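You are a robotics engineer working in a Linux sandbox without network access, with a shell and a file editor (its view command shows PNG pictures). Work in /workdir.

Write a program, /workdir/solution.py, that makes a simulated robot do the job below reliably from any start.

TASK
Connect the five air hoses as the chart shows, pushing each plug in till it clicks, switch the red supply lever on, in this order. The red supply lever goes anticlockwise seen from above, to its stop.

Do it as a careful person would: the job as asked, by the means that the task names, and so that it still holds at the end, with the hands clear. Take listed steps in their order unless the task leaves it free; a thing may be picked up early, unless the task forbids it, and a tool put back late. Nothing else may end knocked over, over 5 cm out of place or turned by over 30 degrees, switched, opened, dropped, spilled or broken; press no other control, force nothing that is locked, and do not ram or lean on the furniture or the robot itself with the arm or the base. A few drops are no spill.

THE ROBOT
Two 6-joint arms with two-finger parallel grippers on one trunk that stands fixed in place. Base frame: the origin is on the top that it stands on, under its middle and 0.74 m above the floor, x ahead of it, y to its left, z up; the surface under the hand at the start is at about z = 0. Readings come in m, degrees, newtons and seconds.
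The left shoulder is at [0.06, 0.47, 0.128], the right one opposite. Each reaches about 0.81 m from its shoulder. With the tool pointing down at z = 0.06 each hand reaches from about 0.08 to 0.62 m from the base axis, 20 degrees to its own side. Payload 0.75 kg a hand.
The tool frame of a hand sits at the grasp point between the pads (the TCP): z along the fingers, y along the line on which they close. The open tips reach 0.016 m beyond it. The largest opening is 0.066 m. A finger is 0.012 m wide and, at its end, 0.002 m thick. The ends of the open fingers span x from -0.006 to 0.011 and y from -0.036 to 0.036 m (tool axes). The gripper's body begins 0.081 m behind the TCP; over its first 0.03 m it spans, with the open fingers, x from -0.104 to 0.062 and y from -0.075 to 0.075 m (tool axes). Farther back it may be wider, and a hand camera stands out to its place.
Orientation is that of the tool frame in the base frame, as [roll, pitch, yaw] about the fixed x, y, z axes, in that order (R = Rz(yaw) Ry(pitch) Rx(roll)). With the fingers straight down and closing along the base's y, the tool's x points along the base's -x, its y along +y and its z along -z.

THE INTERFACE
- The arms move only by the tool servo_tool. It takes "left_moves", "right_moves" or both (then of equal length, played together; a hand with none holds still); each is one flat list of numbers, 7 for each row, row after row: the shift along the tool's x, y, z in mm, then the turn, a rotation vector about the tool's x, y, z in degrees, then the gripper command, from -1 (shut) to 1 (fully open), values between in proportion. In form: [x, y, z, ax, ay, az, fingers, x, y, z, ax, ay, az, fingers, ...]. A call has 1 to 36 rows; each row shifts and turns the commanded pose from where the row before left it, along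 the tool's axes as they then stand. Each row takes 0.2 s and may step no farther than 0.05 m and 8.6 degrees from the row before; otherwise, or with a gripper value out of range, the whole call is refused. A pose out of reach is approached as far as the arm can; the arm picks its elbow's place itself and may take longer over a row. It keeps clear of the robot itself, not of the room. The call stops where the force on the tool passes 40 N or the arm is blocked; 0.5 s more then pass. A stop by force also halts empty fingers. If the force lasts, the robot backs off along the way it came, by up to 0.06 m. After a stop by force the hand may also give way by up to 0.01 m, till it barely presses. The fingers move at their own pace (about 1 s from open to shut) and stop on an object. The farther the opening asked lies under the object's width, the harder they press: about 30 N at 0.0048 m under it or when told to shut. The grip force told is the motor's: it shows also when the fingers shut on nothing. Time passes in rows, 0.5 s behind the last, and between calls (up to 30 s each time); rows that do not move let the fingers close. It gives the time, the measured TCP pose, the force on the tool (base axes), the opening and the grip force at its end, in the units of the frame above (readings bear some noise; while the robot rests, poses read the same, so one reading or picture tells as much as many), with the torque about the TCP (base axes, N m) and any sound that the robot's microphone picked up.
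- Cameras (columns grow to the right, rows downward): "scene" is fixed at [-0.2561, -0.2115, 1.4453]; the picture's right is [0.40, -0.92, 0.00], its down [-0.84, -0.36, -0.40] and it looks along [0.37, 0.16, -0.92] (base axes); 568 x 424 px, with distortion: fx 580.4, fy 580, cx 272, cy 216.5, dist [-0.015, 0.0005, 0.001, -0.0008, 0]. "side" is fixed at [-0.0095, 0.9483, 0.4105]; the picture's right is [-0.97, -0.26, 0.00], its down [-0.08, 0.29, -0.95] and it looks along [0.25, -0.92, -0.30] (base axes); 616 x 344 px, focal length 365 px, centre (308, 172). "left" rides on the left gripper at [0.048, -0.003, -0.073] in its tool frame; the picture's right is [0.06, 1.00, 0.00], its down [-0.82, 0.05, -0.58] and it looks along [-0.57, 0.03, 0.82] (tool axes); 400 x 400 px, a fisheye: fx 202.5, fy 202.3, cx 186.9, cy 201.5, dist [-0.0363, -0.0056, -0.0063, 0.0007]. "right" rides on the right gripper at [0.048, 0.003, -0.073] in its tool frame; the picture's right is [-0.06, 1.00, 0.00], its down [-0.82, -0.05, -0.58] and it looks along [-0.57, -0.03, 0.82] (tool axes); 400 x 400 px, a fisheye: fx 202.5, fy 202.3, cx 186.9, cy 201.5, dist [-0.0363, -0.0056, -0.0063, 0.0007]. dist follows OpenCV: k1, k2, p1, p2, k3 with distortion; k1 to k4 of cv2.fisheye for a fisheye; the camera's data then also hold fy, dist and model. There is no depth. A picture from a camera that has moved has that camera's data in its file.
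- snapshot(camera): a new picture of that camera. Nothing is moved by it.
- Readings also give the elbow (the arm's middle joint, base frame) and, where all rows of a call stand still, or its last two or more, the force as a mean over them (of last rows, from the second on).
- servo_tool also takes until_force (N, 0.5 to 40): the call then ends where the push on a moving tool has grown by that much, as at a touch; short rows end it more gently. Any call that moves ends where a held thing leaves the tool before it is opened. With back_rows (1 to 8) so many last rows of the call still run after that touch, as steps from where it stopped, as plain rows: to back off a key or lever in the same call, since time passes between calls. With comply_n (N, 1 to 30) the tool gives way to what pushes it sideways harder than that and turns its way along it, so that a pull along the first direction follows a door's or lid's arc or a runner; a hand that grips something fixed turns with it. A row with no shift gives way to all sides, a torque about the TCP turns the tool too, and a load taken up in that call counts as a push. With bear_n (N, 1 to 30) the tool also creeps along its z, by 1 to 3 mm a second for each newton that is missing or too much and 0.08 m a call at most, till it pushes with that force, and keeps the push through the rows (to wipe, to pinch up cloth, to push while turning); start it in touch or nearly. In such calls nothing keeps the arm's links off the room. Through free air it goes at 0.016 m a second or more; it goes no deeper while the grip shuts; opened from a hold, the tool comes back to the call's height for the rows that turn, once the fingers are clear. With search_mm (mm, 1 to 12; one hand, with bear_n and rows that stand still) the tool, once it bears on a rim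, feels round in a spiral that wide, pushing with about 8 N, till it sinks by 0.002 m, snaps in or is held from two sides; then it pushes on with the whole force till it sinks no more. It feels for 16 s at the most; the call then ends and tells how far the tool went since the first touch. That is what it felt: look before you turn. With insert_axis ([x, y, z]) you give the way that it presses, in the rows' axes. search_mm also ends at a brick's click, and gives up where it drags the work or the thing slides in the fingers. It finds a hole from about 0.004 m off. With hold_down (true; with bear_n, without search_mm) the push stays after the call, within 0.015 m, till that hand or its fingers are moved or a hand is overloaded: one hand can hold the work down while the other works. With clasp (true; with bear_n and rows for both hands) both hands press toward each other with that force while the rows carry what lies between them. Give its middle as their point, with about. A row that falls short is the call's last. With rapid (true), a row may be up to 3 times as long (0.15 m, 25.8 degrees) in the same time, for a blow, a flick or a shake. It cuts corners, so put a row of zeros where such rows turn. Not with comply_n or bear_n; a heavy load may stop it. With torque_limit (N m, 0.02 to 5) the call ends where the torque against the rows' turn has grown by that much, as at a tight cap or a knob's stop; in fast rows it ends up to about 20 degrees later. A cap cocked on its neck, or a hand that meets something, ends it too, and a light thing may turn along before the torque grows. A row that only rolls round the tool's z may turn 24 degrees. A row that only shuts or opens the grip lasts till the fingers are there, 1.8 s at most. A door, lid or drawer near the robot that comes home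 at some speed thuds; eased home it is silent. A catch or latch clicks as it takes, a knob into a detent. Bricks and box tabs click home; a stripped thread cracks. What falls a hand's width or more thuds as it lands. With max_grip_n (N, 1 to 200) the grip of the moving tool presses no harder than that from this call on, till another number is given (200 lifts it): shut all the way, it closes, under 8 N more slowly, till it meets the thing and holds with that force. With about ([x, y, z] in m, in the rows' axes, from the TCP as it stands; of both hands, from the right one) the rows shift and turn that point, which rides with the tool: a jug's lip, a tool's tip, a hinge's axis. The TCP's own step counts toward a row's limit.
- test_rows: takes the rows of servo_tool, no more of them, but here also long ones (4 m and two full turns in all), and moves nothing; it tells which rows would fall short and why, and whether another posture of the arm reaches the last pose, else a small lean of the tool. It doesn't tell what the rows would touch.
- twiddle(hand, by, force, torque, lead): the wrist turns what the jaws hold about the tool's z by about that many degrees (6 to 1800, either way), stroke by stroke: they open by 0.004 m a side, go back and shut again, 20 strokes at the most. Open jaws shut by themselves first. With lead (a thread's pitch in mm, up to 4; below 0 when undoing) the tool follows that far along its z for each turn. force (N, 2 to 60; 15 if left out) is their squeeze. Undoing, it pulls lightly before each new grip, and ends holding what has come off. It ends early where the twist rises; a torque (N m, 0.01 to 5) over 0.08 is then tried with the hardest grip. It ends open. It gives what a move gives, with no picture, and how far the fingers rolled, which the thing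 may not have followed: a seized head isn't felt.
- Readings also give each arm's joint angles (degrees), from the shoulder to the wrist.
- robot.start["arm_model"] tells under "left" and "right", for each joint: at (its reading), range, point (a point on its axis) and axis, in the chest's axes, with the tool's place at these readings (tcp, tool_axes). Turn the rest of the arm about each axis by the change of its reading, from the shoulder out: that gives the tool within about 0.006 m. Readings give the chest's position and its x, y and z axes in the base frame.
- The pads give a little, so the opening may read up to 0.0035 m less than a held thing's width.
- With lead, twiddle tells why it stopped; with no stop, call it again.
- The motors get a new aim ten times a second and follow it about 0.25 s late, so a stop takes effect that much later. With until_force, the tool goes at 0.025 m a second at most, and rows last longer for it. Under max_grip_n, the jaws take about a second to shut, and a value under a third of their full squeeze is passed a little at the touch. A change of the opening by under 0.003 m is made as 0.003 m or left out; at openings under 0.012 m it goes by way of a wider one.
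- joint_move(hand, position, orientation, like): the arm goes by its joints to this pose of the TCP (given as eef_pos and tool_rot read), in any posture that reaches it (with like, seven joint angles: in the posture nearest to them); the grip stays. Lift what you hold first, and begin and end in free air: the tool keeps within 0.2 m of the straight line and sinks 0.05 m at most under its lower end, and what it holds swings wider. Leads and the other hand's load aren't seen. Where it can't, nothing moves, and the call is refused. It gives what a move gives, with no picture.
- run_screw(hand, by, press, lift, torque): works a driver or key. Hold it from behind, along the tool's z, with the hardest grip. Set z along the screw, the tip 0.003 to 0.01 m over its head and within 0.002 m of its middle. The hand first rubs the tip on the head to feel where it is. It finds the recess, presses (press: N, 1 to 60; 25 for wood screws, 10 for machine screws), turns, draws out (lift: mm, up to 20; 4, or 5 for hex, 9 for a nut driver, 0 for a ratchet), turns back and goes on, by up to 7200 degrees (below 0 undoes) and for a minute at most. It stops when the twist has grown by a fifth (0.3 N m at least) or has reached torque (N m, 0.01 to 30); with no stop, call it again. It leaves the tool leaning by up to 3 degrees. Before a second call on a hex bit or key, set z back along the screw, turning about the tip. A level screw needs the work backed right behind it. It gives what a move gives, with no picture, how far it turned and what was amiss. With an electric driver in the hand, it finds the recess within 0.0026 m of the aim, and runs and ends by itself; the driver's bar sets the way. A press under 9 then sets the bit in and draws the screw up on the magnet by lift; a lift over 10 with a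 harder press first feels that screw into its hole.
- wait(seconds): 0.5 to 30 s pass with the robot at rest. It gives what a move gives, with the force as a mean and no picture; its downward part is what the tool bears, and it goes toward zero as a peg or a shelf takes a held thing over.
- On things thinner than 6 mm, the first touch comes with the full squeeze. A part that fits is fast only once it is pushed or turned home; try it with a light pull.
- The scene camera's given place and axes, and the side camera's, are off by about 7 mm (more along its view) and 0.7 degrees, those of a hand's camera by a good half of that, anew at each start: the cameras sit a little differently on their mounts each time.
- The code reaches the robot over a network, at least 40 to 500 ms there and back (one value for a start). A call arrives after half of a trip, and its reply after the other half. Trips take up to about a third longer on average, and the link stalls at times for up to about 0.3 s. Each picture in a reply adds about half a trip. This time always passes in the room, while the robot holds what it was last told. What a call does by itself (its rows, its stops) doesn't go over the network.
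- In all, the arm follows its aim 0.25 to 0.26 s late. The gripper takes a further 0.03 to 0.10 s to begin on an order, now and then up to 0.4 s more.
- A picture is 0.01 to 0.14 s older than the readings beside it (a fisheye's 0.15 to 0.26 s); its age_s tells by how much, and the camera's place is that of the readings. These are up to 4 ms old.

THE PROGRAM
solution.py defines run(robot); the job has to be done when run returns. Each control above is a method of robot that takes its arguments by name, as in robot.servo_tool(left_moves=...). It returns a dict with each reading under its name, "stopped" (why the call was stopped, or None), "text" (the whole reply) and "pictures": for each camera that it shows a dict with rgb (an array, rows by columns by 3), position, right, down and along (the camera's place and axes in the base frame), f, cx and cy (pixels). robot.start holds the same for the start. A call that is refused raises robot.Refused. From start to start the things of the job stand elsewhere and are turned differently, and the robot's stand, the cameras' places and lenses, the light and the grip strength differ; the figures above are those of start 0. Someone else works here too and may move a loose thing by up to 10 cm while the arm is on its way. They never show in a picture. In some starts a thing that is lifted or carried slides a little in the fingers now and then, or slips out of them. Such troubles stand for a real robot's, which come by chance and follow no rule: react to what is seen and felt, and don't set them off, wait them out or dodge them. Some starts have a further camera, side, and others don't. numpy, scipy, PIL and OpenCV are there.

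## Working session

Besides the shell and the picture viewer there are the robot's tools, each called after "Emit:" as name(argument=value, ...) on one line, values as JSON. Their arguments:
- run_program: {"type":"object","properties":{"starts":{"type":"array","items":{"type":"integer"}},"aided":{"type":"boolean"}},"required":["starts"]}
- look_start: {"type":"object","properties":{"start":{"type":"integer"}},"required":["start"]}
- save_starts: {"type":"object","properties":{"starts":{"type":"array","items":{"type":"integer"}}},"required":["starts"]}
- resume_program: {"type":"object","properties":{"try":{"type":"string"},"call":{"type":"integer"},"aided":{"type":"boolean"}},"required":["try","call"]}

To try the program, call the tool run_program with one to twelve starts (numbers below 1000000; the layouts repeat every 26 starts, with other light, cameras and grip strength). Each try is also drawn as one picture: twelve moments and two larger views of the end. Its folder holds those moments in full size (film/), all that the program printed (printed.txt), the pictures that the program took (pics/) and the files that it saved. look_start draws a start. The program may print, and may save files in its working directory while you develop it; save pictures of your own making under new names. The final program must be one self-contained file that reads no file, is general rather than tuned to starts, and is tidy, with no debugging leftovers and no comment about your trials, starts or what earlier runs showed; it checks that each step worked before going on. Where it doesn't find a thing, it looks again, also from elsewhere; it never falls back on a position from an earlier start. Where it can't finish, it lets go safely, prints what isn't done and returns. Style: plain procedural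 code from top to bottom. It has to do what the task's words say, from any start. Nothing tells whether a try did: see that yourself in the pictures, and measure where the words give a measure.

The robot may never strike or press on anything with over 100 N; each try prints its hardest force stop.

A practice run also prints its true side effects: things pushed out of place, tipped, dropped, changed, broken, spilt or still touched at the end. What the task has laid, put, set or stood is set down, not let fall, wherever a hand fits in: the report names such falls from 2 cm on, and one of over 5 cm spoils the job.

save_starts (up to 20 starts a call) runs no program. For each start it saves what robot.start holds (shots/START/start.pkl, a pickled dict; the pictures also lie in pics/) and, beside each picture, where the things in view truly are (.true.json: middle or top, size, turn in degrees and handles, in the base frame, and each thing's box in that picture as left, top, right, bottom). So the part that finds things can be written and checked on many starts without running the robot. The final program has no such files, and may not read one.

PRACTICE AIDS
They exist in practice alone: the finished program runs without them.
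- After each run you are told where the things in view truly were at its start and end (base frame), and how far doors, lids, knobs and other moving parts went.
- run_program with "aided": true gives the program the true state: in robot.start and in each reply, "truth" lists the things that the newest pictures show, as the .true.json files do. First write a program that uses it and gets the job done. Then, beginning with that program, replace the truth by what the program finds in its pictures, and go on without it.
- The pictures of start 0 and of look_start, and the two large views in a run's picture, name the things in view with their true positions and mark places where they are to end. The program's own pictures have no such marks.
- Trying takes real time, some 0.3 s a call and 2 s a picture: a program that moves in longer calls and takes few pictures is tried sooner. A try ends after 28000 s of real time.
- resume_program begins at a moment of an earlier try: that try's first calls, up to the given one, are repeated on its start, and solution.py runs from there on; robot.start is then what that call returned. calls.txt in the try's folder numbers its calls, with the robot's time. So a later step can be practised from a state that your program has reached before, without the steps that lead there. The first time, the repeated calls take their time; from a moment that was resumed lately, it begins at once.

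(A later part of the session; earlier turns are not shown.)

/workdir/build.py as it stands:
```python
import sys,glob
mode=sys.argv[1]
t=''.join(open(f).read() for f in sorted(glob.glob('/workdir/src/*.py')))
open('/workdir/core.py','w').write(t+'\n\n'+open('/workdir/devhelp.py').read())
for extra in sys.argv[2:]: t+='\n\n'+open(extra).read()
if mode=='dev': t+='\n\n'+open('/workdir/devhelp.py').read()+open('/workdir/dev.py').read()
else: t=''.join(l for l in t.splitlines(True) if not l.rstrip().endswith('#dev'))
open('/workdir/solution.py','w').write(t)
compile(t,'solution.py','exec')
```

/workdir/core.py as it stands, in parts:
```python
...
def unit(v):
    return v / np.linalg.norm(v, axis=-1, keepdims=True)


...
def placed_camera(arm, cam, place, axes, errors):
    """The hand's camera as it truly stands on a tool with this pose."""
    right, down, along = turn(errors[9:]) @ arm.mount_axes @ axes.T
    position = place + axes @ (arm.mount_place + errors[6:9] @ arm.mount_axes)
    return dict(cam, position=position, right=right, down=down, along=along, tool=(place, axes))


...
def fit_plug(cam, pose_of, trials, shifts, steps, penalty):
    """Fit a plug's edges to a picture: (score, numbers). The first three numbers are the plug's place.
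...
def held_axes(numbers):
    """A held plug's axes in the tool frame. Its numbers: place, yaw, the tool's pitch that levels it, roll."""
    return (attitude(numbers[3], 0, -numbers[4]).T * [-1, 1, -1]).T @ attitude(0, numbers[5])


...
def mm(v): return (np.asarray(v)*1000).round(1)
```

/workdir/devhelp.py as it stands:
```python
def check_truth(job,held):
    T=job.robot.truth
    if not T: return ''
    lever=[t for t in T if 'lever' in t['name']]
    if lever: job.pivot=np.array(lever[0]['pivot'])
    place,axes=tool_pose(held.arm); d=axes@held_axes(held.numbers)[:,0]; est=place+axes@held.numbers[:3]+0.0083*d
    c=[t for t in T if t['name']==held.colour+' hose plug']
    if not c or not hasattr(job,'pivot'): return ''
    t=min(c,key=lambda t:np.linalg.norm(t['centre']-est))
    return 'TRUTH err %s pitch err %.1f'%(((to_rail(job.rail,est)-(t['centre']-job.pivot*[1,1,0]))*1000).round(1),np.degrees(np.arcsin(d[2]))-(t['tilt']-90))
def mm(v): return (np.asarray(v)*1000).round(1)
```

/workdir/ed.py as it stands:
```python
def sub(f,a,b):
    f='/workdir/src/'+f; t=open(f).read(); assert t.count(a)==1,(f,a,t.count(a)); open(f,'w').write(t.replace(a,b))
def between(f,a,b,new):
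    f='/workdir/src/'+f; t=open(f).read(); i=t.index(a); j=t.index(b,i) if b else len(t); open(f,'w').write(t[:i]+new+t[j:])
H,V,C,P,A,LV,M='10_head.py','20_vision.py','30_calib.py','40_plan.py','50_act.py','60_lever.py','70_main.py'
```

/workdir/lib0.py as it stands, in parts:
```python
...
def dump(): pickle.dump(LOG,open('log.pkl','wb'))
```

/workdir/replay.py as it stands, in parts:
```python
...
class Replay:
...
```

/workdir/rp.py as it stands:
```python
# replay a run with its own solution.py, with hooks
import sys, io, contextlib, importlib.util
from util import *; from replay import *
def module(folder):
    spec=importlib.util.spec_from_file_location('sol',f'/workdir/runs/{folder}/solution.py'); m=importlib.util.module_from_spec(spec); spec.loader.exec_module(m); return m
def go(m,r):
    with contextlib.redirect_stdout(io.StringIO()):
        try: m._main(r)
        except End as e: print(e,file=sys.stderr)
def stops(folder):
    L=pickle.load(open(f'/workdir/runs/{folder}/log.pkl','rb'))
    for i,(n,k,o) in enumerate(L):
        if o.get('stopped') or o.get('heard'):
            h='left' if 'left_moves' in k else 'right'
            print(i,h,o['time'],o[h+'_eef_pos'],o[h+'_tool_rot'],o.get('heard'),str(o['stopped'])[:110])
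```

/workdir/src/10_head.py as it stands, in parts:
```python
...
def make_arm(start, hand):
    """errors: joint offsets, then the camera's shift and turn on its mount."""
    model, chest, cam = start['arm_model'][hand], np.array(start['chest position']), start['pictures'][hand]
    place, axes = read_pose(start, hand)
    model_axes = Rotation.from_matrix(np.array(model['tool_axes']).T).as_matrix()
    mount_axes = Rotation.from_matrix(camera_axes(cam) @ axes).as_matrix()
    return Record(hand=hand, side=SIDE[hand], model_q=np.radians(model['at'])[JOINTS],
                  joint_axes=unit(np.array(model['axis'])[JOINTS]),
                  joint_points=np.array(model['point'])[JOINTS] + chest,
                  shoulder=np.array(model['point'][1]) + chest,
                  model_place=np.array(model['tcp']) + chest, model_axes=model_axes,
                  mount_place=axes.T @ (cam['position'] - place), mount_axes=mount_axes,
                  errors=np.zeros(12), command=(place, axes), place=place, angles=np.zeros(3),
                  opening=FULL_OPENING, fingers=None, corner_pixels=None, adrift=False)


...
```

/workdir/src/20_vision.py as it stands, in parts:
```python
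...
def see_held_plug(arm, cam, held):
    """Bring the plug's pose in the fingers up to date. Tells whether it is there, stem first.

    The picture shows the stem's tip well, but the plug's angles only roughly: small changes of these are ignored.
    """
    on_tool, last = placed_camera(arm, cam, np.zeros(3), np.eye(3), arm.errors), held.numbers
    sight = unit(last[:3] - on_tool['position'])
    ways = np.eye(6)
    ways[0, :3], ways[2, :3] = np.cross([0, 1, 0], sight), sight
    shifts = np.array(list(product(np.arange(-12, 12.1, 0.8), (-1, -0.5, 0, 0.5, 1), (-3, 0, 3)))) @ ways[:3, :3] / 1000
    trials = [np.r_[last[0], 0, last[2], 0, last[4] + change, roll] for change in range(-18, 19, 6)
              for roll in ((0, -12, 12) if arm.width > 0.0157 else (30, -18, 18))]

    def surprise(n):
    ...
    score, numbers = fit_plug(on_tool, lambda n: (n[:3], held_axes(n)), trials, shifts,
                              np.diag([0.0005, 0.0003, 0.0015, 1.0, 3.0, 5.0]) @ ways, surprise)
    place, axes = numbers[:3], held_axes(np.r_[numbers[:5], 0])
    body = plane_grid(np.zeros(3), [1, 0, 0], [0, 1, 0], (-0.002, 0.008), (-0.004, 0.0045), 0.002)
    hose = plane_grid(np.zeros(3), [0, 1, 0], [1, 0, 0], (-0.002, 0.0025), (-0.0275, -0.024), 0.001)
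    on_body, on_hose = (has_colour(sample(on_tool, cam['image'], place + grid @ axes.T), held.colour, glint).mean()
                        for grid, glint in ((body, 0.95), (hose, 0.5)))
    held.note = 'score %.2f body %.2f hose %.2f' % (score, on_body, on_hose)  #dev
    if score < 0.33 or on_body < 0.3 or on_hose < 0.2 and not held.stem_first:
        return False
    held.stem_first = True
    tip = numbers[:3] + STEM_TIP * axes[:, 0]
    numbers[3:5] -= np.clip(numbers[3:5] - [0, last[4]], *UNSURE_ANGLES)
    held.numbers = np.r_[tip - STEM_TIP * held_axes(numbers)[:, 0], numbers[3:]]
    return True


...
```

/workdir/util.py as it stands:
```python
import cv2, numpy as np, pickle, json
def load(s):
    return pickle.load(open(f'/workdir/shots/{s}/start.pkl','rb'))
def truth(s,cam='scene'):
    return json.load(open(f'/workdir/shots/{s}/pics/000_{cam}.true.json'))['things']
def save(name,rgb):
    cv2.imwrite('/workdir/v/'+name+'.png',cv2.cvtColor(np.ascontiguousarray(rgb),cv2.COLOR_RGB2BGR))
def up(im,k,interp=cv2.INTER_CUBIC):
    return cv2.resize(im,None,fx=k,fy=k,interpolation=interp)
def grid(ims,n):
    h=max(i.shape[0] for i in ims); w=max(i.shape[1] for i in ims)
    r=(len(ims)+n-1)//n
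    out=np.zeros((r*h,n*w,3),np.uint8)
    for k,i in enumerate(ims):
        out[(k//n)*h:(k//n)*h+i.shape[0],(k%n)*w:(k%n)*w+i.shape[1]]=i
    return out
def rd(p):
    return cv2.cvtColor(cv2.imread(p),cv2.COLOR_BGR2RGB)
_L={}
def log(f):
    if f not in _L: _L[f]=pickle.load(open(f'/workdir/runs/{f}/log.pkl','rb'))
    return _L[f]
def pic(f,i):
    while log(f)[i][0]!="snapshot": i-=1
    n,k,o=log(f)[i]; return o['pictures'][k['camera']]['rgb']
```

```bash
cd /workdir; cat > t56.py <<'EOF'
from rp import *
import core,copy
f='021_start8'; m=module(f); r=Replay(f); orig=m.see_held_plug; recs=[]
def hook(arm,cam,held):
    before=held.numbers.copy(); sf=held.stem_first
    ok=orig(arm,cam,held)
    if float(held.note.split()[1])<0.37:
        recs.append((copy.copy(arm),cam,before,held.colour,sf,held.numbers.copy(),held.note))
    return ok
m.see_held_plug=hook; go(m,r)
recs=[(dict(vars(a)),c,b,col,sf,n,note) for a,c,b,col,sf,n,note in recs]
pickle.dump(recs,open('weak.pkl','wb'))
for x in recs: print(x[2].round(4),x[3],x[5].round(4),x[6])
EOF
time python3 t56.py 2>&1 | tail
```

```text
  File "/workdir/runs/021_start8/solution.py", line 1793, in connect_hoses
    make_move(job, move)
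    ~~~~~~~~~^^^^^^^^^^^
  File "/workdir/runs/021_start8/solution.py", line 1702, in make_move
    elif not see_held_plug(arm, snapshot(job, arm), held):
             ~~~~~~~~~~~~~^^^^^^^^^^^^^^^^^^^^^^^^^^^^^^^
  File "/workdir/t56.py", line 5, in hook
    before=held.numbers.copy(); sf=held.stem_first
                                   ^^^^^^^^^^^^^^^
AttributeError: 'types.SimpleNamespace' object has no attribute 'stem_first'
real	0m28.579s
user	0m28.210s
sys	0m0.513s
```

```bash
cd /workdir; sed -i 's/sf=held.stem_first/sf=True/' t56.py; time python3 t56.py 2>&1 | tail; cat > t57.py <<'EOF'
from util import *
import core,pickle
from core import *
recs=pickle.load(open('weak.pkl','rb')); ims=[]
for a,cam,last,col,sf,n,note in recs:
    arm=Record(**a)
    on_tool=placed_camera(arm, cam, np.zeros(3), np.eye(3), arm.errors)
    sight = unit(last[:3] - on_tool['position'])
    ways = np.eye(6)
    ways[0, :3], ways[2, :3] = np.cross([0, 1, 0], sight), sight
    shifts = np.array(list(product(np.arange(-12, 12.1, 0.8), (-1, -0.5, 0, 0.5, 1), (-3, 0, 3)))) @ ways[:3, :3] / 1000
    print(note,arm.width)
    for ch in range(-48,49,8):
        trials=[np.r_[last[0],0,last[2],0,last[4]+ch,roll] for roll in (0,-12,12)]
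        score, numbers = fit_plug(on_tool, lambda n: (n[:3], held_axes(n)), trials, shifts, np.diag([0.0005, 0.0003, 0.0015, 1.0, 3.0, 5.0]) @ ways, lambda n:((n[2] - last[2]) / 0.008) ** 2/100)
        print(ch,round(score,3),mm(numbers[:3]),numbers[3:].round(1))
EOF
python3 build.py dev; python3 t57.py
```

```text
[2.0e-03 0.0e+00 9.4e-03 0.0e+00 1.0e+01 0.0e+00] red [ 9.00000e-04 -1.00000e-04  1.25000e-02  0.00000e+00  1.43298e+01
  2.22929e+01] score 0.35 body 1.00 hose 0.20
[ 9.00000e-04 -1.00000e-04  1.25000e-02  0.00000e+00  1.43298e+01
  2.22929e+01] red [5.00000e-04 2.00000e-04 1.19000e-02 0.00000e+00 1.49870e+01 2.21544e+01] score 0.34 body 1.00 hose 0.20
score 0.35 body 1.00 hose 0.20 0.0149
-48 0.337 [-8.6  2.1  3.6] [  2.  -39.1 -24.3]
-40 0.335 [-9.5  2.5  5.1] [  1.4 -43.9 -26.1]
-32 0.316 [-7.9  0.7  3.9] [  0.  -27.2  -3.4]
-24 0.33 [2.3 1.9 7.1] [  0.8 -17.9 -13.8]
-16 0.338 [-0.1  0.7 14.5] [ -3.8   2.3 -16.7]
-8 0.336 [ 0.7  0.7 13.3] [ -1.5   4.1 -20.1]
0 0.371 [ 0.7  0.  10.5] [-1.3 19.8 20. ]
8 0.367 [ 0.7  0.1 10.6] [-1.  19.9 19.9]
16 0.376 [-0.5  0.  10.1] [-1.5 30.1 20.6]
24 0.381 [2.9 0.1 5.5] [-0.9 31.6 21.8]
32 0.352 [2.2 1.2 3.3] [-2.4 43.2  0.2]
40 0.416 [-4.4  0.4  9.3] [  1.2  50.3 -26.3]
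48 0.382 [ 5.2  0.2 13.1] [-0.1 57.2 18.9]
score 0.34 body 1.00 hose 0.20 0.0149
-48 0.356 [-4.6 -1.4 19.4] [  1.9 -38.8  25.6]
-40 0.349 [-2.5 -0.8 15.6] [ -2.7 -24.3  27.6]
-32 0.347 [-1.8 -0.8 14.8] [ -4.1 -22.5  25.4]
-24 0.339 [ 0.3  1.5 12.4] [-3.4 -3.7  6. ]
-16 0.342 [-0.5  1.  14.5] [-4.5  1.1 -4. ]
-8 0.341 [-0.5  1.  14.3] [-4.5 -0.4 -4.8]
0 0.342 [ 1.  -0.1  9.9] [ 0.6 19.  20.7]
8 0.345 [ 0.8 -0.1 10.2] [ 1.  17.6 21.6]
16 0.345 [2.5 0.1 5.7] [-0.3 30.6 20.1]
24 0.343 [1.6 0.5 3.5] [-1.2 41.5 17. ]
32 0.378 [-5.   0.5  9.3] [-2.2 52.2 26.7]
40 0.305 [ 9.  -0.4 13. ] [-0.4 55.4  0.1]
48 0.349 [ 3.7  0.3 13.4] [ 3.1 50.6 20.3]
real	1m31.390s
user	1m29.402s
sys	0m1.056s
```

```bash
cd /workdir; cat > e.py <<'EOF'
from ed import *
sub(V,"""    if score < 0.33 or on_body < 0.3 or on_hose < 0.2 and not held.stem_first:
        return False
""","""    if score < 0.365 - 0.012 * min(arm.doubts, 3) or on_body < 0.3 or on_hose < 0.2 and not held.stem_first:
        arm.doubts += 1
        return False
""")
sub(V,"""    The picture shows the stem's tip well, but the plug's angles only roughly: small changes of these are ignored.
""","""    The picture shows the stem's tip well, but the plug's angles only roughly: small changes of these are ignored.
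    A camera whose fits have often been poor is a blurry one, and less is asked of it.
""")
sub(H,"corner_pixels=None, adrift=False)","corner_pixels=None, adrift=False, doubts=0)")
EOF
python3 e.py; python3 build.py dev; rm -f runs/01[0-9]_start*/log.pkl
```

```text
(no output)
```

Emit:
run_program(starts=[8,9,12,18,19,20,21,22], aided=true)

```text
start 8: the program ran to its end; ended at 1366 s after 721 calls; force stops 0; side effects: none; picture: runs/022_start8/film.png
truly, at the start (base frame, m): green air hose middle [0.296, 0.268, 0.003]; green hose plug middle [0.286, 0.451, 0.008], turned 113.0 degrees; green hose plug middle [0.306, 0.085, 0.008], turned 37.0 degrees; blue air hose middle [0.156, -0.121, 0.003]; blue hose plug middle [0.111, 0.056, 0.008], turned 86.0 degrees; blue hose plug middle [0.204, -0.297, 0.008], turned 61.0 degrees; yellow air hose middle [0.132, 0.098, 0.003]; yellow hose plug middle [0.107, 0.278, 0.008], turned 38.0 degrees; yellow hose plug middle [0.189, -0.075, 0.008], turned 57.0 degrees; red air hose middle [0.273, 0.113, 0.004]; red hose plug middle [0.326, 0.288, 0.008], turned 72.0 degrees; red hose plug middle [0.221, -0.063, 0.008], turned 120.0 degrees; black air hose middle [0.299, -0.23, 0.003]; black hose plug middle [0.278, -0.049, 0.008], turned 102.0 degrees; black hose plug middle [0.32, -0.412, 0.008], turned 44.0 degrees; red supply lever middle [0.419, 0.155, 0.09], turned to 0.0 degrees (shut 0.0, open 90.0)
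truly, at the end (base frame, m): green air hose middle [0.263, 0.232, 0.024]; green hose plug middle [0.362, 0.264, 0.045], turned -84.0 degrees; green hose plug middle [0.362, 0.194, 0.045], turned 135.0 degrees; blue air hose middle [0.289, 0.087, 0.039]; blue hose plug middle [0.362, 0.144, 0.045], turned -32.0 degrees; blue hose plug middle [0.362, 0.027, 0.045], turned 82.0 degrees; yellow air hose middle [0.288, 0.191, 0.038]; yellow hose plug middle [0.362, 0.309, 0.045], turned 90.0 degrees; yellow hose plug middle [0.362, 0.074, 0.045], turned 59.0 degrees; red air hose middle [0.272, -0.083, 0.023]; red hose plug middle [0.362, -0.019, 0.045], turned 87.0 degrees; red hose plug middle [0.362, -0.139, 0.045], turned 88.0 degrees; black air hose middle [0.277, -0.156, 0.023]; black hose plug middle [0.362, -0.066, 0.045], turned 97.0 degrees; black hose plug middle [0.362, -0.253, 0.045], turned 49.0 degrees; red supply lever middle [0.433, 0.169, 0.09], turned to 90.0 degrees (shut 0.0, open 90.0)
truly, parts that move: red supply lever turns from 0 (shut) to 90 (open) degrees: 0 at the start, 0 to 90 on the way, 90 at the end
seated 10 notseated 0 stops 1 | All five hoses are connected and the supply is on. | cpu 103 wall 1992 rss 348

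start 9: the program ran to its end; ended at 849 s after 555 calls; force stops 0; side effects: none; picture: runs/022_start9/film.png
truly, at the start (base frame, m): green air hose middle [0.309, 0.304, 0.003]; green hose plug middle [0.291, 0.487, 0.008], turned 101.0 degrees; green hose plug middle [0.326, 0.122, 0.008], turned 43.0 degrees; blue air hose middle [0.122, -0.162, 0.003]; blue hose plug middle [0.089, 0.018, 0.008], turned 77.0 degrees; blue hose plug middle [0.155, -0.342, 0.008], turned 47.0 degrees; yellow air hose middle [0.168, 0.201, 0.003]; yellow hose plug middle [0.172, 0.384, 0.008], turned 44.0 degrees; yellow hose plug middle [0.165, 0.018, 0.008], turned 57.0 degrees; red air hose middle [0.149, 0.135, 0.003]; red hose plug middle [0.143, 0.318, 0.008], turned 61.0 degrees; red hose plug middle [0.155, -0.048, 0.008], turned 46.0 degrees; black air hose middle [0.229, -0.233, 0.003]; black hose plug middle [0.245, -0.05, 0.008], turned 90.0 degrees; black hose plug middle [0.213, -0.415, 0.008], turned 33.0 degrees; red supply lever middle [0.419, 0.155, 0.09], turned to 0.0 degrees (shut 0.0, open 90.0)
truly, at the end (base frame, m): green air hose middle [0.263, 0.236, 0.024]; green hose plug middle [0.362, 0.264, 0.045], turned -90.0 degrees; green hose plug middle [0.362, 0.194, 0.045], turned -69.0 degrees; blue air hose middle [0.266, 0.092, 0.026]; blue hose plug middle [0.362, 0.144, 0.045], turned -24.0 degrees; blue hose plug middle [0.362, 0.027, 0.045], turned 91.0 degrees; yellow air hose middle [0.284, 0.194, 0.035]; yellow hose plug middle [0.362, 0.309, 0.045], turned 93.0 degrees; yellow hose plug middle [0.362, 0.074, 0.045], turned 82.0 degrees; red air hose middle [0.267, -0.067, 0.026]; red hose plug middle [0.362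, -0.019, 0.045], turned 103.0 degrees; red hose plug middle [0.362, -0.139, 0.045], turned 55.0 degrees; black air hose middle [0.273, -0.157, 0.029]; black hose plug middle [0.362, -0.066, 0.045], turned 90.0 degrees; black hose plug middle [0.362, -0.253, 0.045], turned 91.0 degrees; red supply lever middle [0.433, 0.169, 0.09], turned to 90.0 degrees (shut 0.0, open 90.0)
truly, parts that move: red supply lever turns from 0 (shut) to 90 (open) degrees: 0 at the start, 0 to 90 on the way, 90 at the end
seated 10 notseated 0 stops 1 | All five hoses are connected and the supply is on. | cpu 77 wall 1339 rss 268

start 12: the program ran to its end; ended at 1619 s after 880 calls; force stops 0; side effects: none; picture: runs/022_start12/film.png
truly, at the start (base frame, m): green air hose middle [0.218, 0.233, 0.003]; green hose plug middle [0.235, 0.415, 0.008], turned 90.0 degrees; green hose plug middle [0.201, 0.051, 0.008], turned 32.0 degrees; blue air hose middle [0.184, -0.305, 0.003]; blue hose plug middle [0.185, -0.122, 0.008], turned 67.0 degrees; blue hose plug middle [0.183, -0.488, 0.008], turned 37.0 degrees; yellow air hose middle [0.2, 0.346, 0.003]; yellow hose plug middle [0.236, 0.525, 0.008], turned 35.0 degrees; yellow hose plug middle [0.163, 0.166, 0.008], turned 49.0 degrees; red air hose middle [0.041, 0.133, 0.003]; red hose plug middle [0.011, 0.313, 0.008], turned 69.0 degrees; red hose plug middle [0.07, -0.048, 0.008], turned 54.0 degrees; black air hose middle [0.125, -0.172, 0.003]; black hose plug middle [0.126, 0.011, 0.008], turned 95.0 degrees; black hose plug middle [0.124, -0.355, 0.008], turned 37.0 degrees; red supply lever middle [0.319, 0.155, 0.09], turned to 0.0 degrees (shut 0.0, open 90.0)
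truly, at the end (base frame, m): green air hose middle [0.163, 0.233, 0.026]; green hose plug middle [0.262, 0.264, 0.045], turned -119.0 degrees; green hose plug middle [0.262, 0.194, 0.045], turned -65.0 degrees; blue air hose middle [0.166, 0.09, 0.025]; blue hose plug middle [0.262, 0.144, 0.045], turned -71.0 degrees; blue hose plug middle [0.262, 0.027, 0.045], turned -117.0 degrees; yellow air hose middle [0.185, 0.193, 0.03]; yellow hose plug middle [0.262, 0.309, 0.045], turned -88.0 degrees; yellow hose plug middle [0.262, 0.074, 0.045], turned 65.0 degrees; red air hose middle [0.165, -0.074, 0.027]; red hose plug middle [0.262, -0.019, 0.045], turned 90.0 degrees; red hose plug middle [0.262, -0.139, 0.045], turned 90.0 degrees; black air hose middle [0.177, -0.146, 0.029]; black hose plug middle [0.262, -0.066, 0.045], turned 87.0 degrees; black hose plug middle [0.262, -0.253, 0.045], turned -111.0 degrees; red supply lever middle [0.333, 0.169, 0.09], turned to 90.0 degrees (shut 0.0, open 90.0)
truly, parts that move: red supply lever turns from 0 (shut) to 90 (open) degrees: 0 at the start, 0 to 90 on the way, 90 at the end
seated 10 notseated 0 stops 3 | All five hoses are connected and the supply is on. | cpu 151 wall 2319 rss 327

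start 18: the program ran to its end; ended at 1646 s after 890 calls; force stops 0; side effects: none; picture: runs/022_start18/film.png
truly, at the start (base frame, m): green air hose middle [0.307, 0.167, 0.003]; green hose plug middle [0.296, 0.35, 0.008], turned 98.0 degrees; green hose plug middle [0.318, -0.016, 0.008], turned 41.0 degrees; blue air hose middle [0.275, -0.361, 0.003]; blue hose plug middle [0.222, -0.186, 0.008], turned -37.0 degrees; blue hose plug middle [0.33, -0.536, 0.008], turned 5.0 degrees; yellow air hose middle [0.174, 0.094, 0.003]; yellow hose plug middle [0.13, 0.269, 0.008], turned 102.0 degrees; yellow hose plug middle [0.208, -0.082, 0.008], turned 129.0 degrees; red air hose middle [0.195, 0.111, 0.005]; red hose plug middle [0.206, 0.291, 0.008], turned 44.0 degrees; red hose plug middle [0.144, -0.064, 0.008], turned 36.0 degrees; black air hose middle [0.276, -0.199, 0.003]; black hose plug middle [0.255, -0.017, 0.008], turned 168.0 degrees; black hose plug middle [0.305, -0.38, 0.008], turned 6.0 degrees; red supply lever middle [0.419, 0.105, 0.09], turned to 0.0 degrees (shut 0.0, open 90.0)
truly, at the end (base frame, m): green air hose middle [0.263, 0.184, 0.024]; green hose plug middle [0.362, 0.214, 0.045], turned -101.0 degrees; green hose plug middle [0.362, 0.144, 0.045], turned -82.0 degrees; blue air hose middle [0.266, 0.043, 0.024]; blue hose plug middle [0.362, 0.094, 0.045], turned -121.0 degrees; blue hose plug middle [0.362, -0.023, 0.045], turned 90.0 degrees; yellow air hose middle [0.284, 0.145, 0.035]; yellow hose plug middle [0.362, 0.259, 0.045], turned -122.0 degrees; yellow hose plug middle [0.362, 0.024, 0.045], turned 116.0 degrees; red air hose middle [0.265, -0.125, 0.027]; red hose plug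 middle [0.362, -0.069, 0.045], turned 90.0 degrees; red hose plug middle [0.362, -0.189, 0.045], turned -121.0 degrees; black air hose middle [0.273, -0.205, 0.029]; black hose plug middle [0.362, -0.116, 0.045], turned 89.0 degrees; black hose plug middle [0.362, -0.303, 0.045], turned 84.0 degrees; red supply lever middle [0.433, 0.119, 0.09], turned to 90.0 degrees (shut 0.0, open 90.0)
truly, parts that move: red supply lever turns from 0 (shut) to 90 (open) degrees: 0 at the start, 0 to 90 on the way, 90 at the end
seated 10 notseated 1 stops 1 | All five hoses are connected and the supply is on. | cpu 106 wall 2474 rss 346

start 19: the program ran to its end; ended at 1002 s after 660 calls; force stops 0; side effects: none; picture: runs/022_start19/film.png
truly, at the start (base frame, m): green air hose middle [0.312, 0.216, 0.003]; green hose plug middle [0.293, 0.398, 0.008], turned 101.0 degrees; green hose plug middle [0.33, 0.034, 0.008], turned 44.0 degrees; blue air hose middle [0.228, -0.296, 0.005]; blue hose plug middle [0.247, -0.114, 0.008], turned 33.0 degrees; blue hose plug middle [0.231, -0.479, 0.008], turned 180.0 degrees; yellow air hose middle [0.219, 0.309, 0.005]; yellow hose plug middle [0.268, 0.485, 0.008], turned 107.0 degrees; yellow hose plug middle [0.169, 0.134, 0.008], turned 38.0 degrees; red air hose middle [0.223, 0.23, 0.003]; red hose plug middle [0.202, 0.411, 0.008], turned 80.0 degrees; red hose plug middle [0.243, 0.049, 0.008], turned 60.0 degrees; black air hose middle [0.228, -0.238, 0.003]; black hose plug middle [0.174, -0.065, 0.008], turned 108.0 degrees; black hose plug middle [0.276, -0.413, 0.008], turned 80.0 degrees; red supply lever middle [0.419, 0.155, 0.09], turned to 0.0 degrees (shut 0.0, open 90.0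)
truly, at the end (base frame, m): green air hose middle [0.263, 0.233, 0.024]; green hose plug middle [0.362, 0.264, 0.045], turned 120.0 degrees; green hose plug middle [0.362, 0.194, 0.045], turned -90.0 degrees; blue air hose middle [0.266, 0.092, 0.025]; blue hose plug middle [0.362, 0.144, 0.045], turned -92.0 degrees; blue hose plug middle [0.362, 0.027, 0.045], turned -90.0 degrees; yellow air hose middle [0.284, 0.196, 0.036]; yellow hose plug middle [0.362, 0.309, 0.045], turned -101.0 degrees; yellow hose plug middle [0.362, 0.074, 0.045], turned 90.0 degrees; red air hose middle [0.265, -0.076, 0.027]; red hose plug middle [0.362, -0.019, 0.045], turned 90.0 degrees; red hose plug middle [0.362, -0.139, 0.045], turned -17.0 degrees; black air hose middle [0.273, -0.156, 0.028]; black hose plug middle [0.362, -0.066, 0.045], turned 99.0 degrees; black hose plug middle [0.362, -0.253, 0.045], turned -83.0 degrees; red supply lever middle [0.433, 0.169, 0.09], turned to 90.0 degrees (shut 0.0, open 90.0)
truly, parts that move: red supply lever turns from 0 (shut) to 90 (open) degrees: 0 at the start, 0 to 90 on the way, 90 at the end
seated 10 notseated 0 stops 7 | All five hoses are connected and the supply is on. | cpu 81 wall 1657 rss 275

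start 20: the program ran to its end; ended at 1030 s after 636 calls; force stops 0; side effects: none; picture: runs/022_start20/film.png
truly, at the start (base frame, m): green air hose middle [0.309, 0.24, 0.003]; green hose plug middle [0.314, 0.423, 0.008], turned 93.0 degrees; green hose plug middle [0.303, 0.057, 0.008], turned 36.0 degrees; blue air hose middle [0.182, -0.305, 0.003]; blue hose plug middle [0.146, -0.125, 0.008], turned 78.0 degrees; blue hose plug middle [0.219, -0.484, 0.008], turned 48.0 degrees; yellow air hose middle [0.164, 0.175, 0.003]; yellow hose plug middle [0.176, 0.357, 0.008], turned 43.0 degrees; yellow hose plug middle [0.153, -0.008, 0.008], turned 57.0 degrees; red air hose middle [0.238, 0.221, 0.003]; red hose plug middle [0.251, 0.403, 0.008], turned 55.0 degrees; red hose plug middle [0.225, 0.038, 0.008], turned 40.0 degrees; black air hose middle [0.298, -0.299, 0.003]; black hose plug middle [0.284, -0.117, 0.008], turned 99.0 degrees; black hose plug middle [0.312, -0.482, 0.008], turned 42.0 degrees; red supply lever middle [0.419, 0.105, 0.09], turned to 0.0 degrees (shut 0.0, open 90.0)
truly, at the end (base frame, m): green air hose middle [0.263, 0.186, 0.024]; green hose plug middle [0.362, 0.214, 0.045], turned -93.0 degrees; green hose plug middle [0.362, 0.144, 0.045], turned 91.0 degrees; blue air hose middle [0.265, 0.041, 0.025]; blue hose plug middle [0.362, 0.094, 0.045], turned 153.0 degrees; blue hose plug middle [0.362, -0.023, 0.045], turned -102.0 degrees; yellow air hose middle [0.284, 0.145, 0.035]; yellow hose plug middle [0.362, 0.259, 0.045], turned 89.0 degrees; yellow hose plug middle [0.362, 0.024, 0.045], turned 90.0 degrees; red air hose middle [0.266, -0.123, 0.028]; red hose plug middle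 [0.362, -0.069, 0.045], turned 81.0 degrees; red hose plug middle [0.362, -0.189, 0.045], turned 52.0 degrees; black air hose middle [0.273, -0.206, 0.028]; black hose plug middle [0.362, -0.116, 0.045], turned 175.0 degrees; black hose plug middle [0.362, -0.303, 0.045], turned -132.0 degrees; red supply lever middle [0.433, 0.119, 0.09], turned to 90.0 degrees (shut 0.0, open 90.0)
truly, parts that move: red supply lever turns from 0 (shut) to 90 (open) degrees: 0 at the start, 0 to 90 on the way, 90 at the end
seated 10 notseated 0 stops 5 | All five hoses are connected and the supply is on. | cpu 84 wall 1658 rss 281

start 21: the program ran to its end; ended at 973 s after 643 calls; force stops 0; side effects: none; picture: runs/022_start21/film.png
truly, at the start (base frame, m): green air hose middle [0.2, 0.103, 0.004]; green hose plug middle [0.255, 0.278, 0.008], turned 72.0 degrees; green hose plug middle [0.146, -0.071, 0.008], turned 28.0 degrees; blue air hose middle [0.12, -0.143, 0.003]; blue hose plug middle [0.128, 0.04, 0.008], turned 64.0 degrees; blue hose plug middle [0.112, -0.326, 0.008], turned 34.0 degrees; yellow air hose middle [0.287, 0.303, 0.003]; yellow hose plug middle [0.24, 0.479, 0.008], turned 62.0 degrees; yellow hose plug middle [0.335, 0.126, 0.008], turned 75.0 degrees; red air hose middle [0.212, 0.254, 0.003]; red hose plug middle [0.181, 0.434, 0.008], turned 67.0 degrees; red hose plug middle [0.244, 0.074, 0.008], turned 59.0 degrees; black air hose middle [0.277, -0.176, 0.003]; black hose plug middle [0.222, -0.002, 0.008], turned 113.0 degrees; black hose plug middle [0.333, -0.35, 0.008], turned 55.0 degrees; red supply lever middle [0.419, 0.155, 0.09], turned to 0.0 degrees (shut 0.0, open 90.0)
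truly, at the end (base frame, m): green air hose middle [0.262, 0.231, 0.027]; green hose plug middle [0.362, 0.264, 0.045], turned 91.0 degrees; green hose plug middle [0.362, 0.194, 0.045], turned 86.0 degrees; blue air hose middle [0.265, 0.094, 0.027]; blue hose plug middle [0.362, 0.144, 0.045], turned -69.0 degrees; blue hose plug middle [0.362, 0.027, 0.045], turned 90.0 degrees; yellow air hose middle [0.284, 0.194, 0.036]; yellow hose plug middle [0.362, 0.309, 0.045], turned -97.0 degrees; yellow hose plug middle [0.362, 0.074, 0.045], turned -64.0 degrees; red air hose middle [0.266, -0.08, 0.024]; red hose plug middle [0.362, -0.019, 0.045], turned 93.0 degrees; red hose plug middle [0.362, -0.139, 0.045], turned 169.0 degrees; black air hose middle [0.274, -0.155, 0.027]; black hose plug middle [0.362, -0.066, 0.045], turned -90.0 degrees; black hose plug middle [0.362, -0.253, 0.045], turned 174.0 degrees; red supply lever middle [0.433, 0.169, 0.09], turned to 90.0 degrees (shut 0.0, open 90.0)
truly, parts that move: red supply lever turns from 0 (shut) to 90 (open) degrees: 0 at the start, 0 to 90 on the way, 90 at the end
seated 10 notseated 0 stops 3 | All five hoses are connected and the supply is on. | cpu 81 wall 1640 rss 270

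start 22: the program ran to its end; ended at 1309 s after 685 calls; force stops 0; side effects: none; picture: runs/022_start22/film.png
truly, at the start (base frame, m): green air hose middle [0.318, 0.248, 0.003]; green hose plug middle [0.307, 0.431, 0.008], turned 105.0 degrees; green hose plug middle [0.33, 0.066, 0.008], turned 42.0 degrees; blue air hose middle [0.161, -0.233, 0.003]; blue hose plug middle [0.121, -0.054, 0.008], turned 80.0 degrees; blue hose plug middle [0.201, -0.411, 0.008], turned 50.0 degrees; yellow air hose middle [0.216, 0.197, 0.004]; yellow hose plug middle [0.158, 0.371, 0.008], turned 148.0 degrees; yellow hose plug middle [0.275, 0.024, 0.008], turned 109.0 degrees; red air hose middle [0.272, 0.171, 0.003]; red hose plug middle [0.329, 0.345, 0.008], turned 71.0 degrees; red hose plug middle [0.215, -0.003, 0.008], turned -9.0 degrees; black air hose middle [0.305, -0.217, 0.003]; black hose plug middle [0.34, -0.037, 0.008], turned 84.0 degrees; black hose plug middle [0.27, -0.396, 0.008], turned 27.0 degrees; red supply lever middle [0.419, 0.155, 0.09], turned to 0.0 degrees (shut 0.0, open 90.0)
truly, at the end (base frame, m): green air hose middle [0.263, 0.234, 0.027]; green hose plug middle [0.362, 0.264, 0.045], turned -73.0 degrees; green hose plug middle [0.362, 0.194, 0.045], turned -90.0 degrees; blue air hose middle [0.264, 0.091, 0.028]; blue hose plug middle [0.362, 0.144, 0.045], turned 92.0 degrees; blue hose plug middle [0.362, 0.027, 0.045], turned 90.0 degrees; yellow air hose middle [0.284, 0.195, 0.036]; yellow hose plug middle [0.362, 0.309, 0.045], turned -93.0 degrees; yellow hose plug middle [0.362, 0.074, 0.045], turned 114.0 degrees; red air hose middle [0.265, -0.072, 0.027]; red hose plug middle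 [0.362, -0.019, 0.045], turned 89.0 degrees; red hose plug middle [0.362, -0.139, 0.045], turned 89.0 degrees; black air hose middle [0.273, -0.155, 0.029]; black hose plug middle [0.362, -0.066, 0.045], turned -91.0 degrees; black hose plug middle [0.362, -0.253, 0.045], turned 38.0 degrees; red supply lever middle [0.433, 0.169, 0.09], turned to 90.0 degrees (shut 0.0, open 90.0)
truly, parts that move: red supply lever turns from 0 (shut) to 90 (open) degrees: 0 at the start, 0 to 90 on the way, 90 at the end
seated 10 notseated 1 stops 1 | All five hoses are connected and the supply is on. | cpu 84 wall 1917 rss 291
```

```bash
cd /workdir; cp -r src src_022; python3 summ.py 022_start8 022_start12 022_start18 022_start22
```

```text
== 022_start8

k5 #57 R black .31 -.40 -84 . 10 .8 1.3 -> CB h71(10) P(23r,19!)
k5 #104 R black .28 -.03 34 . 10 .4 .9 -> M2 h118(10) P(18,16!)
k5 #151 L yellow .1 .27 -86 . 10 .4 6.8 -> .23 .37 83
#171 L red .31 .27 74 . 10 1.3 6.1 -> .17 .25 63
#191 L red .16 .27 94 . 10 .9 6.0 -> M4 h205(10) <b> P(23,16!)
#231 R red .30 -.22 -28 . 10 .8 .8 -> CA h246(11) P(23,16!)
k5 #280 L green .29 .09 -88 . 10 1.4 7.7 -> .05 .25 -140
k12 #338 L blue .10 .04 -80 . 10 .4 7.0 -> .23 .05 84
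k7 #374 R yellow .16 -.07 87 . 10 2.3 12.2 -> .08 -.19 -106
#394 L blue .15 -.06 52 . . 2.3 8.0 -> P2 h408(0) P(23,16!)
k7 #449 L blue .12 -.09 -113 . 10 5.2 8.0 -> M1 h463(10) P(18,16!)
k12 #526 L green .29 .49 47 . 10 1.4 5.1 -> S1 h540(10) P(23,17!)
#566 L green .02 .16 -154 . 10 .6 4.2 -> P1 h580(10) P(18,16!)
#605 L yellow .18 .17 117 12 . 1.6 11.6 -> S2 PINNED w16.5/16.5 h619(0) P(23,19!)
#645 L yellow .18 .07 -129 . 10 2.2 12.2 -> M14 PINNED h659(12) P(18,14!).......... | lever now 92.5 | All five hoses are connected and the supply is on.
== 022_start12

k7 #63 R blue .18 -.13 88 . 10 .2 9.0 -> .05 -.19 115
k6 #93 L yellow .16 .17 -103 . 10 .5 10.6 -> .05 .25 -125
k7 #127 L green .23 .40 86 . 10 .1 1.6 -> S1 h141(10) P(23,17!)
#167 L green .21 .04 -31 . 10 .1 1.5 -> P1 h181(10) P(18,16!)
k7 #220 L black .12 . -92 . 10 .1 10.2 -> .08 .17 60
#240 L black .08 .17 74 . 10 .6 12.3 -> M2 h254(10) <b> P(18,16!)
k7 #297 R blue .07 -.11 -63 . 10 3.0 13.5 -> .08 -.23 115
k6 #329 R black .08 -.18 -78 . 10 .8 .8 -> CB h343(10) P(18,17!)
k7 #382 R blue .07 -.22 -59 . 10 .3 12.3 -> .05 -.27 121
k7 #416 R blue .04 -.26 -46 . 10 .0 14.3 -> .08 -.15 108
k7 #452 L yellow .05 .24 -125 . 10 1.5 16.0 -> M14 h466(10) P(4,1) h482(10) P(23,16!)
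#508 L yellow .11 .34 75 24 20 5.2 21.8 -> .17 .3 30 w15.2/15.2
#529 L yellow .15 .30 52 . 10 1.3 9.3 -> S2 h543(11) P(18,16!)
#568 L red .01 .30 -82 . . .5 9.6 -> .05 .25 59
#588 R red .08 -.06 -69 -12 . 2.1 8.2 -> CA h602(0) P(23,18!)
#628 R red .10 133 12 20 4.6 4.6 -> M4 w14.8/14.8 h642(20) P(4,-1) h658(20) <b> P(23,15!)
#698 R blue .08 -.14 107 . 10 .0 18.1 -> .08 -.11 106
#718 R blue .07 -.10 105 . 10 .5 18.3 -> .05 -.15 148
#738 L blue .05 -.15 -39 -12 20 1.8 17.6 -> .08 .05 101
#759 R blue .16 -.28 -77 . 10 .5 10.5 -> M1 h773(10) <b> P(23,17!)
#799 L blue .08 .15 53 . 10 1.9 1.9 -> P2 h813(10) P(23,17!).......... | lever now 92.5 | All five hoses are connected and the supply is on.
== 022_start18

k7 #67 R blue .22 -.19 106 . 10 .2 5.9 -> .08 -.15 122
#87 R black .25 -.02 94 . 10 .0 .0 -> M2 h101(10) P(23,16!)
#127 R black .29 -.36 -51 . 10 .0 .0 -> CB h141(10) P(23r,20!)
#168 L red .21 .28 102 . 10 .0 6.6 -> .05 .25 72
#188 L green .31 -.01 -90 . 10 .4 .4 -> P1 h202(10) P(18,15!)
#227 L green .30 .33 19 . 10 1.2 1.2 -> S1 h241(10) P(23,16!)
#267 R yellow .20 -.07 -94 . 10 .4 6.6 -> .14 -.19 -89
k7 #302 R blue .08 -.15 123 . 10 .1 6.6 -> .23 .05 96
k12 #362 L blue .23 .05 96 . 10 .0 10.9 -> .2 .01 61
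k12 #420 L blue .19 .01 64 . 10 .5 4.5 -> P2 h434(10) P(23,16!)
#460 R blue .17 -.16 -104 -12 10 1.7 1.7 -> M1 w16.4/16.4 h475(10) P(23,17!)
k7 #517 L yellow .14 .15 92 . . .4 3.4 -> S2 h531(0) P(4,-0) h547(0) P(4,-2) h563(0) P(23r,18!)
#590 L yellow .11 .02 -129 . 20 3.8 3.8 -> M14 h604(20) P(4,0) h620(20) P(4,-0) h636(20) P(4,-2) h652(20) P(8,2) h683(13) h689(13) P(4,-1) h705(8) P(4,0) FAIL
#731 L yellow .10 .12 -91 . 10 .3 1.3 -> M14 h745(11) <b> P(23,14!)
#771 R red .14 -.06 -77 . 10 .4 .4 -> CA h785(10) P(23,16!)
#811 R red .09 .01 130 12 10 1.2 1.2 -> M4 w16.3/16.3 h826(10) P(18,17!).......... | lever now 93.5 | All five hoses are connected and the supply is on.
== 022_start22

k4 #53 R black .33 -.04 81 -12 10 4.8 4.8 -> M2 h67(10) P(18,17!)
k4 #96 R black .25 -.34 -78 . 10 .4 .4 -> CB h110(10) P(23r,20!)
k4 #139 L yellow .26 .03 -74 . 10 .2 5.4 -> .14 .05 -93
#160 R red .21 .00 -98 -12 10 3.0 5.8 -> CA h175(10) P(23r,19!)
k5 #210 L red .31 .14 52 . 10 4.9 6.0 -> M4 w15.0/14.8 h225(10) <b> P(23,15!)
#251 L green .32 .07 -62 . 20 1.2 4.5 -> P1 notseen#258 score 0.36 body 1.00 hose 0.80
#272 L green .32 .07 -65 12 10 2.5 5.1 -> P1 h287(9) P(23,16!)
k7 #327 L green .29 .39 23 . 10 1.0 3.5 -> S1 h341(10) P(23,15!)
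#367 R blue .19 -.40 -98 -12 20 4.7 6.2 -> M1 w15.1/15.1 h381(20) P(18,15!)
#408 L blue .04 .17 -35 . 10 .0 7.0 -> .12 .23 65
#428 L blue .12 .23 92 . . .4 .4 -> P2 h442(-12) h448(-13) P(4,-1) h464(-15) P(4,-0) h480(-16) FAIL
#496 L blue .15 .20 67 . 10 11.7 12.7 -> P2 w14.8/14.8 h510(10) P(23r,17!)
#544 L yellow .14 .04 -120 . 10 1.1 6.8 -> .14 -.07 -92
#564 L yellow .16 .27 89 . 10 .0 .0 -> S2 h578(10) P(23,16!)
#604 L yellow .14 .06 -111 . 10 .4 .4 -> M14 h618(10) P(23,15!).......... | lever now 91.5 | All five hoses are connected and the supply is on.
```

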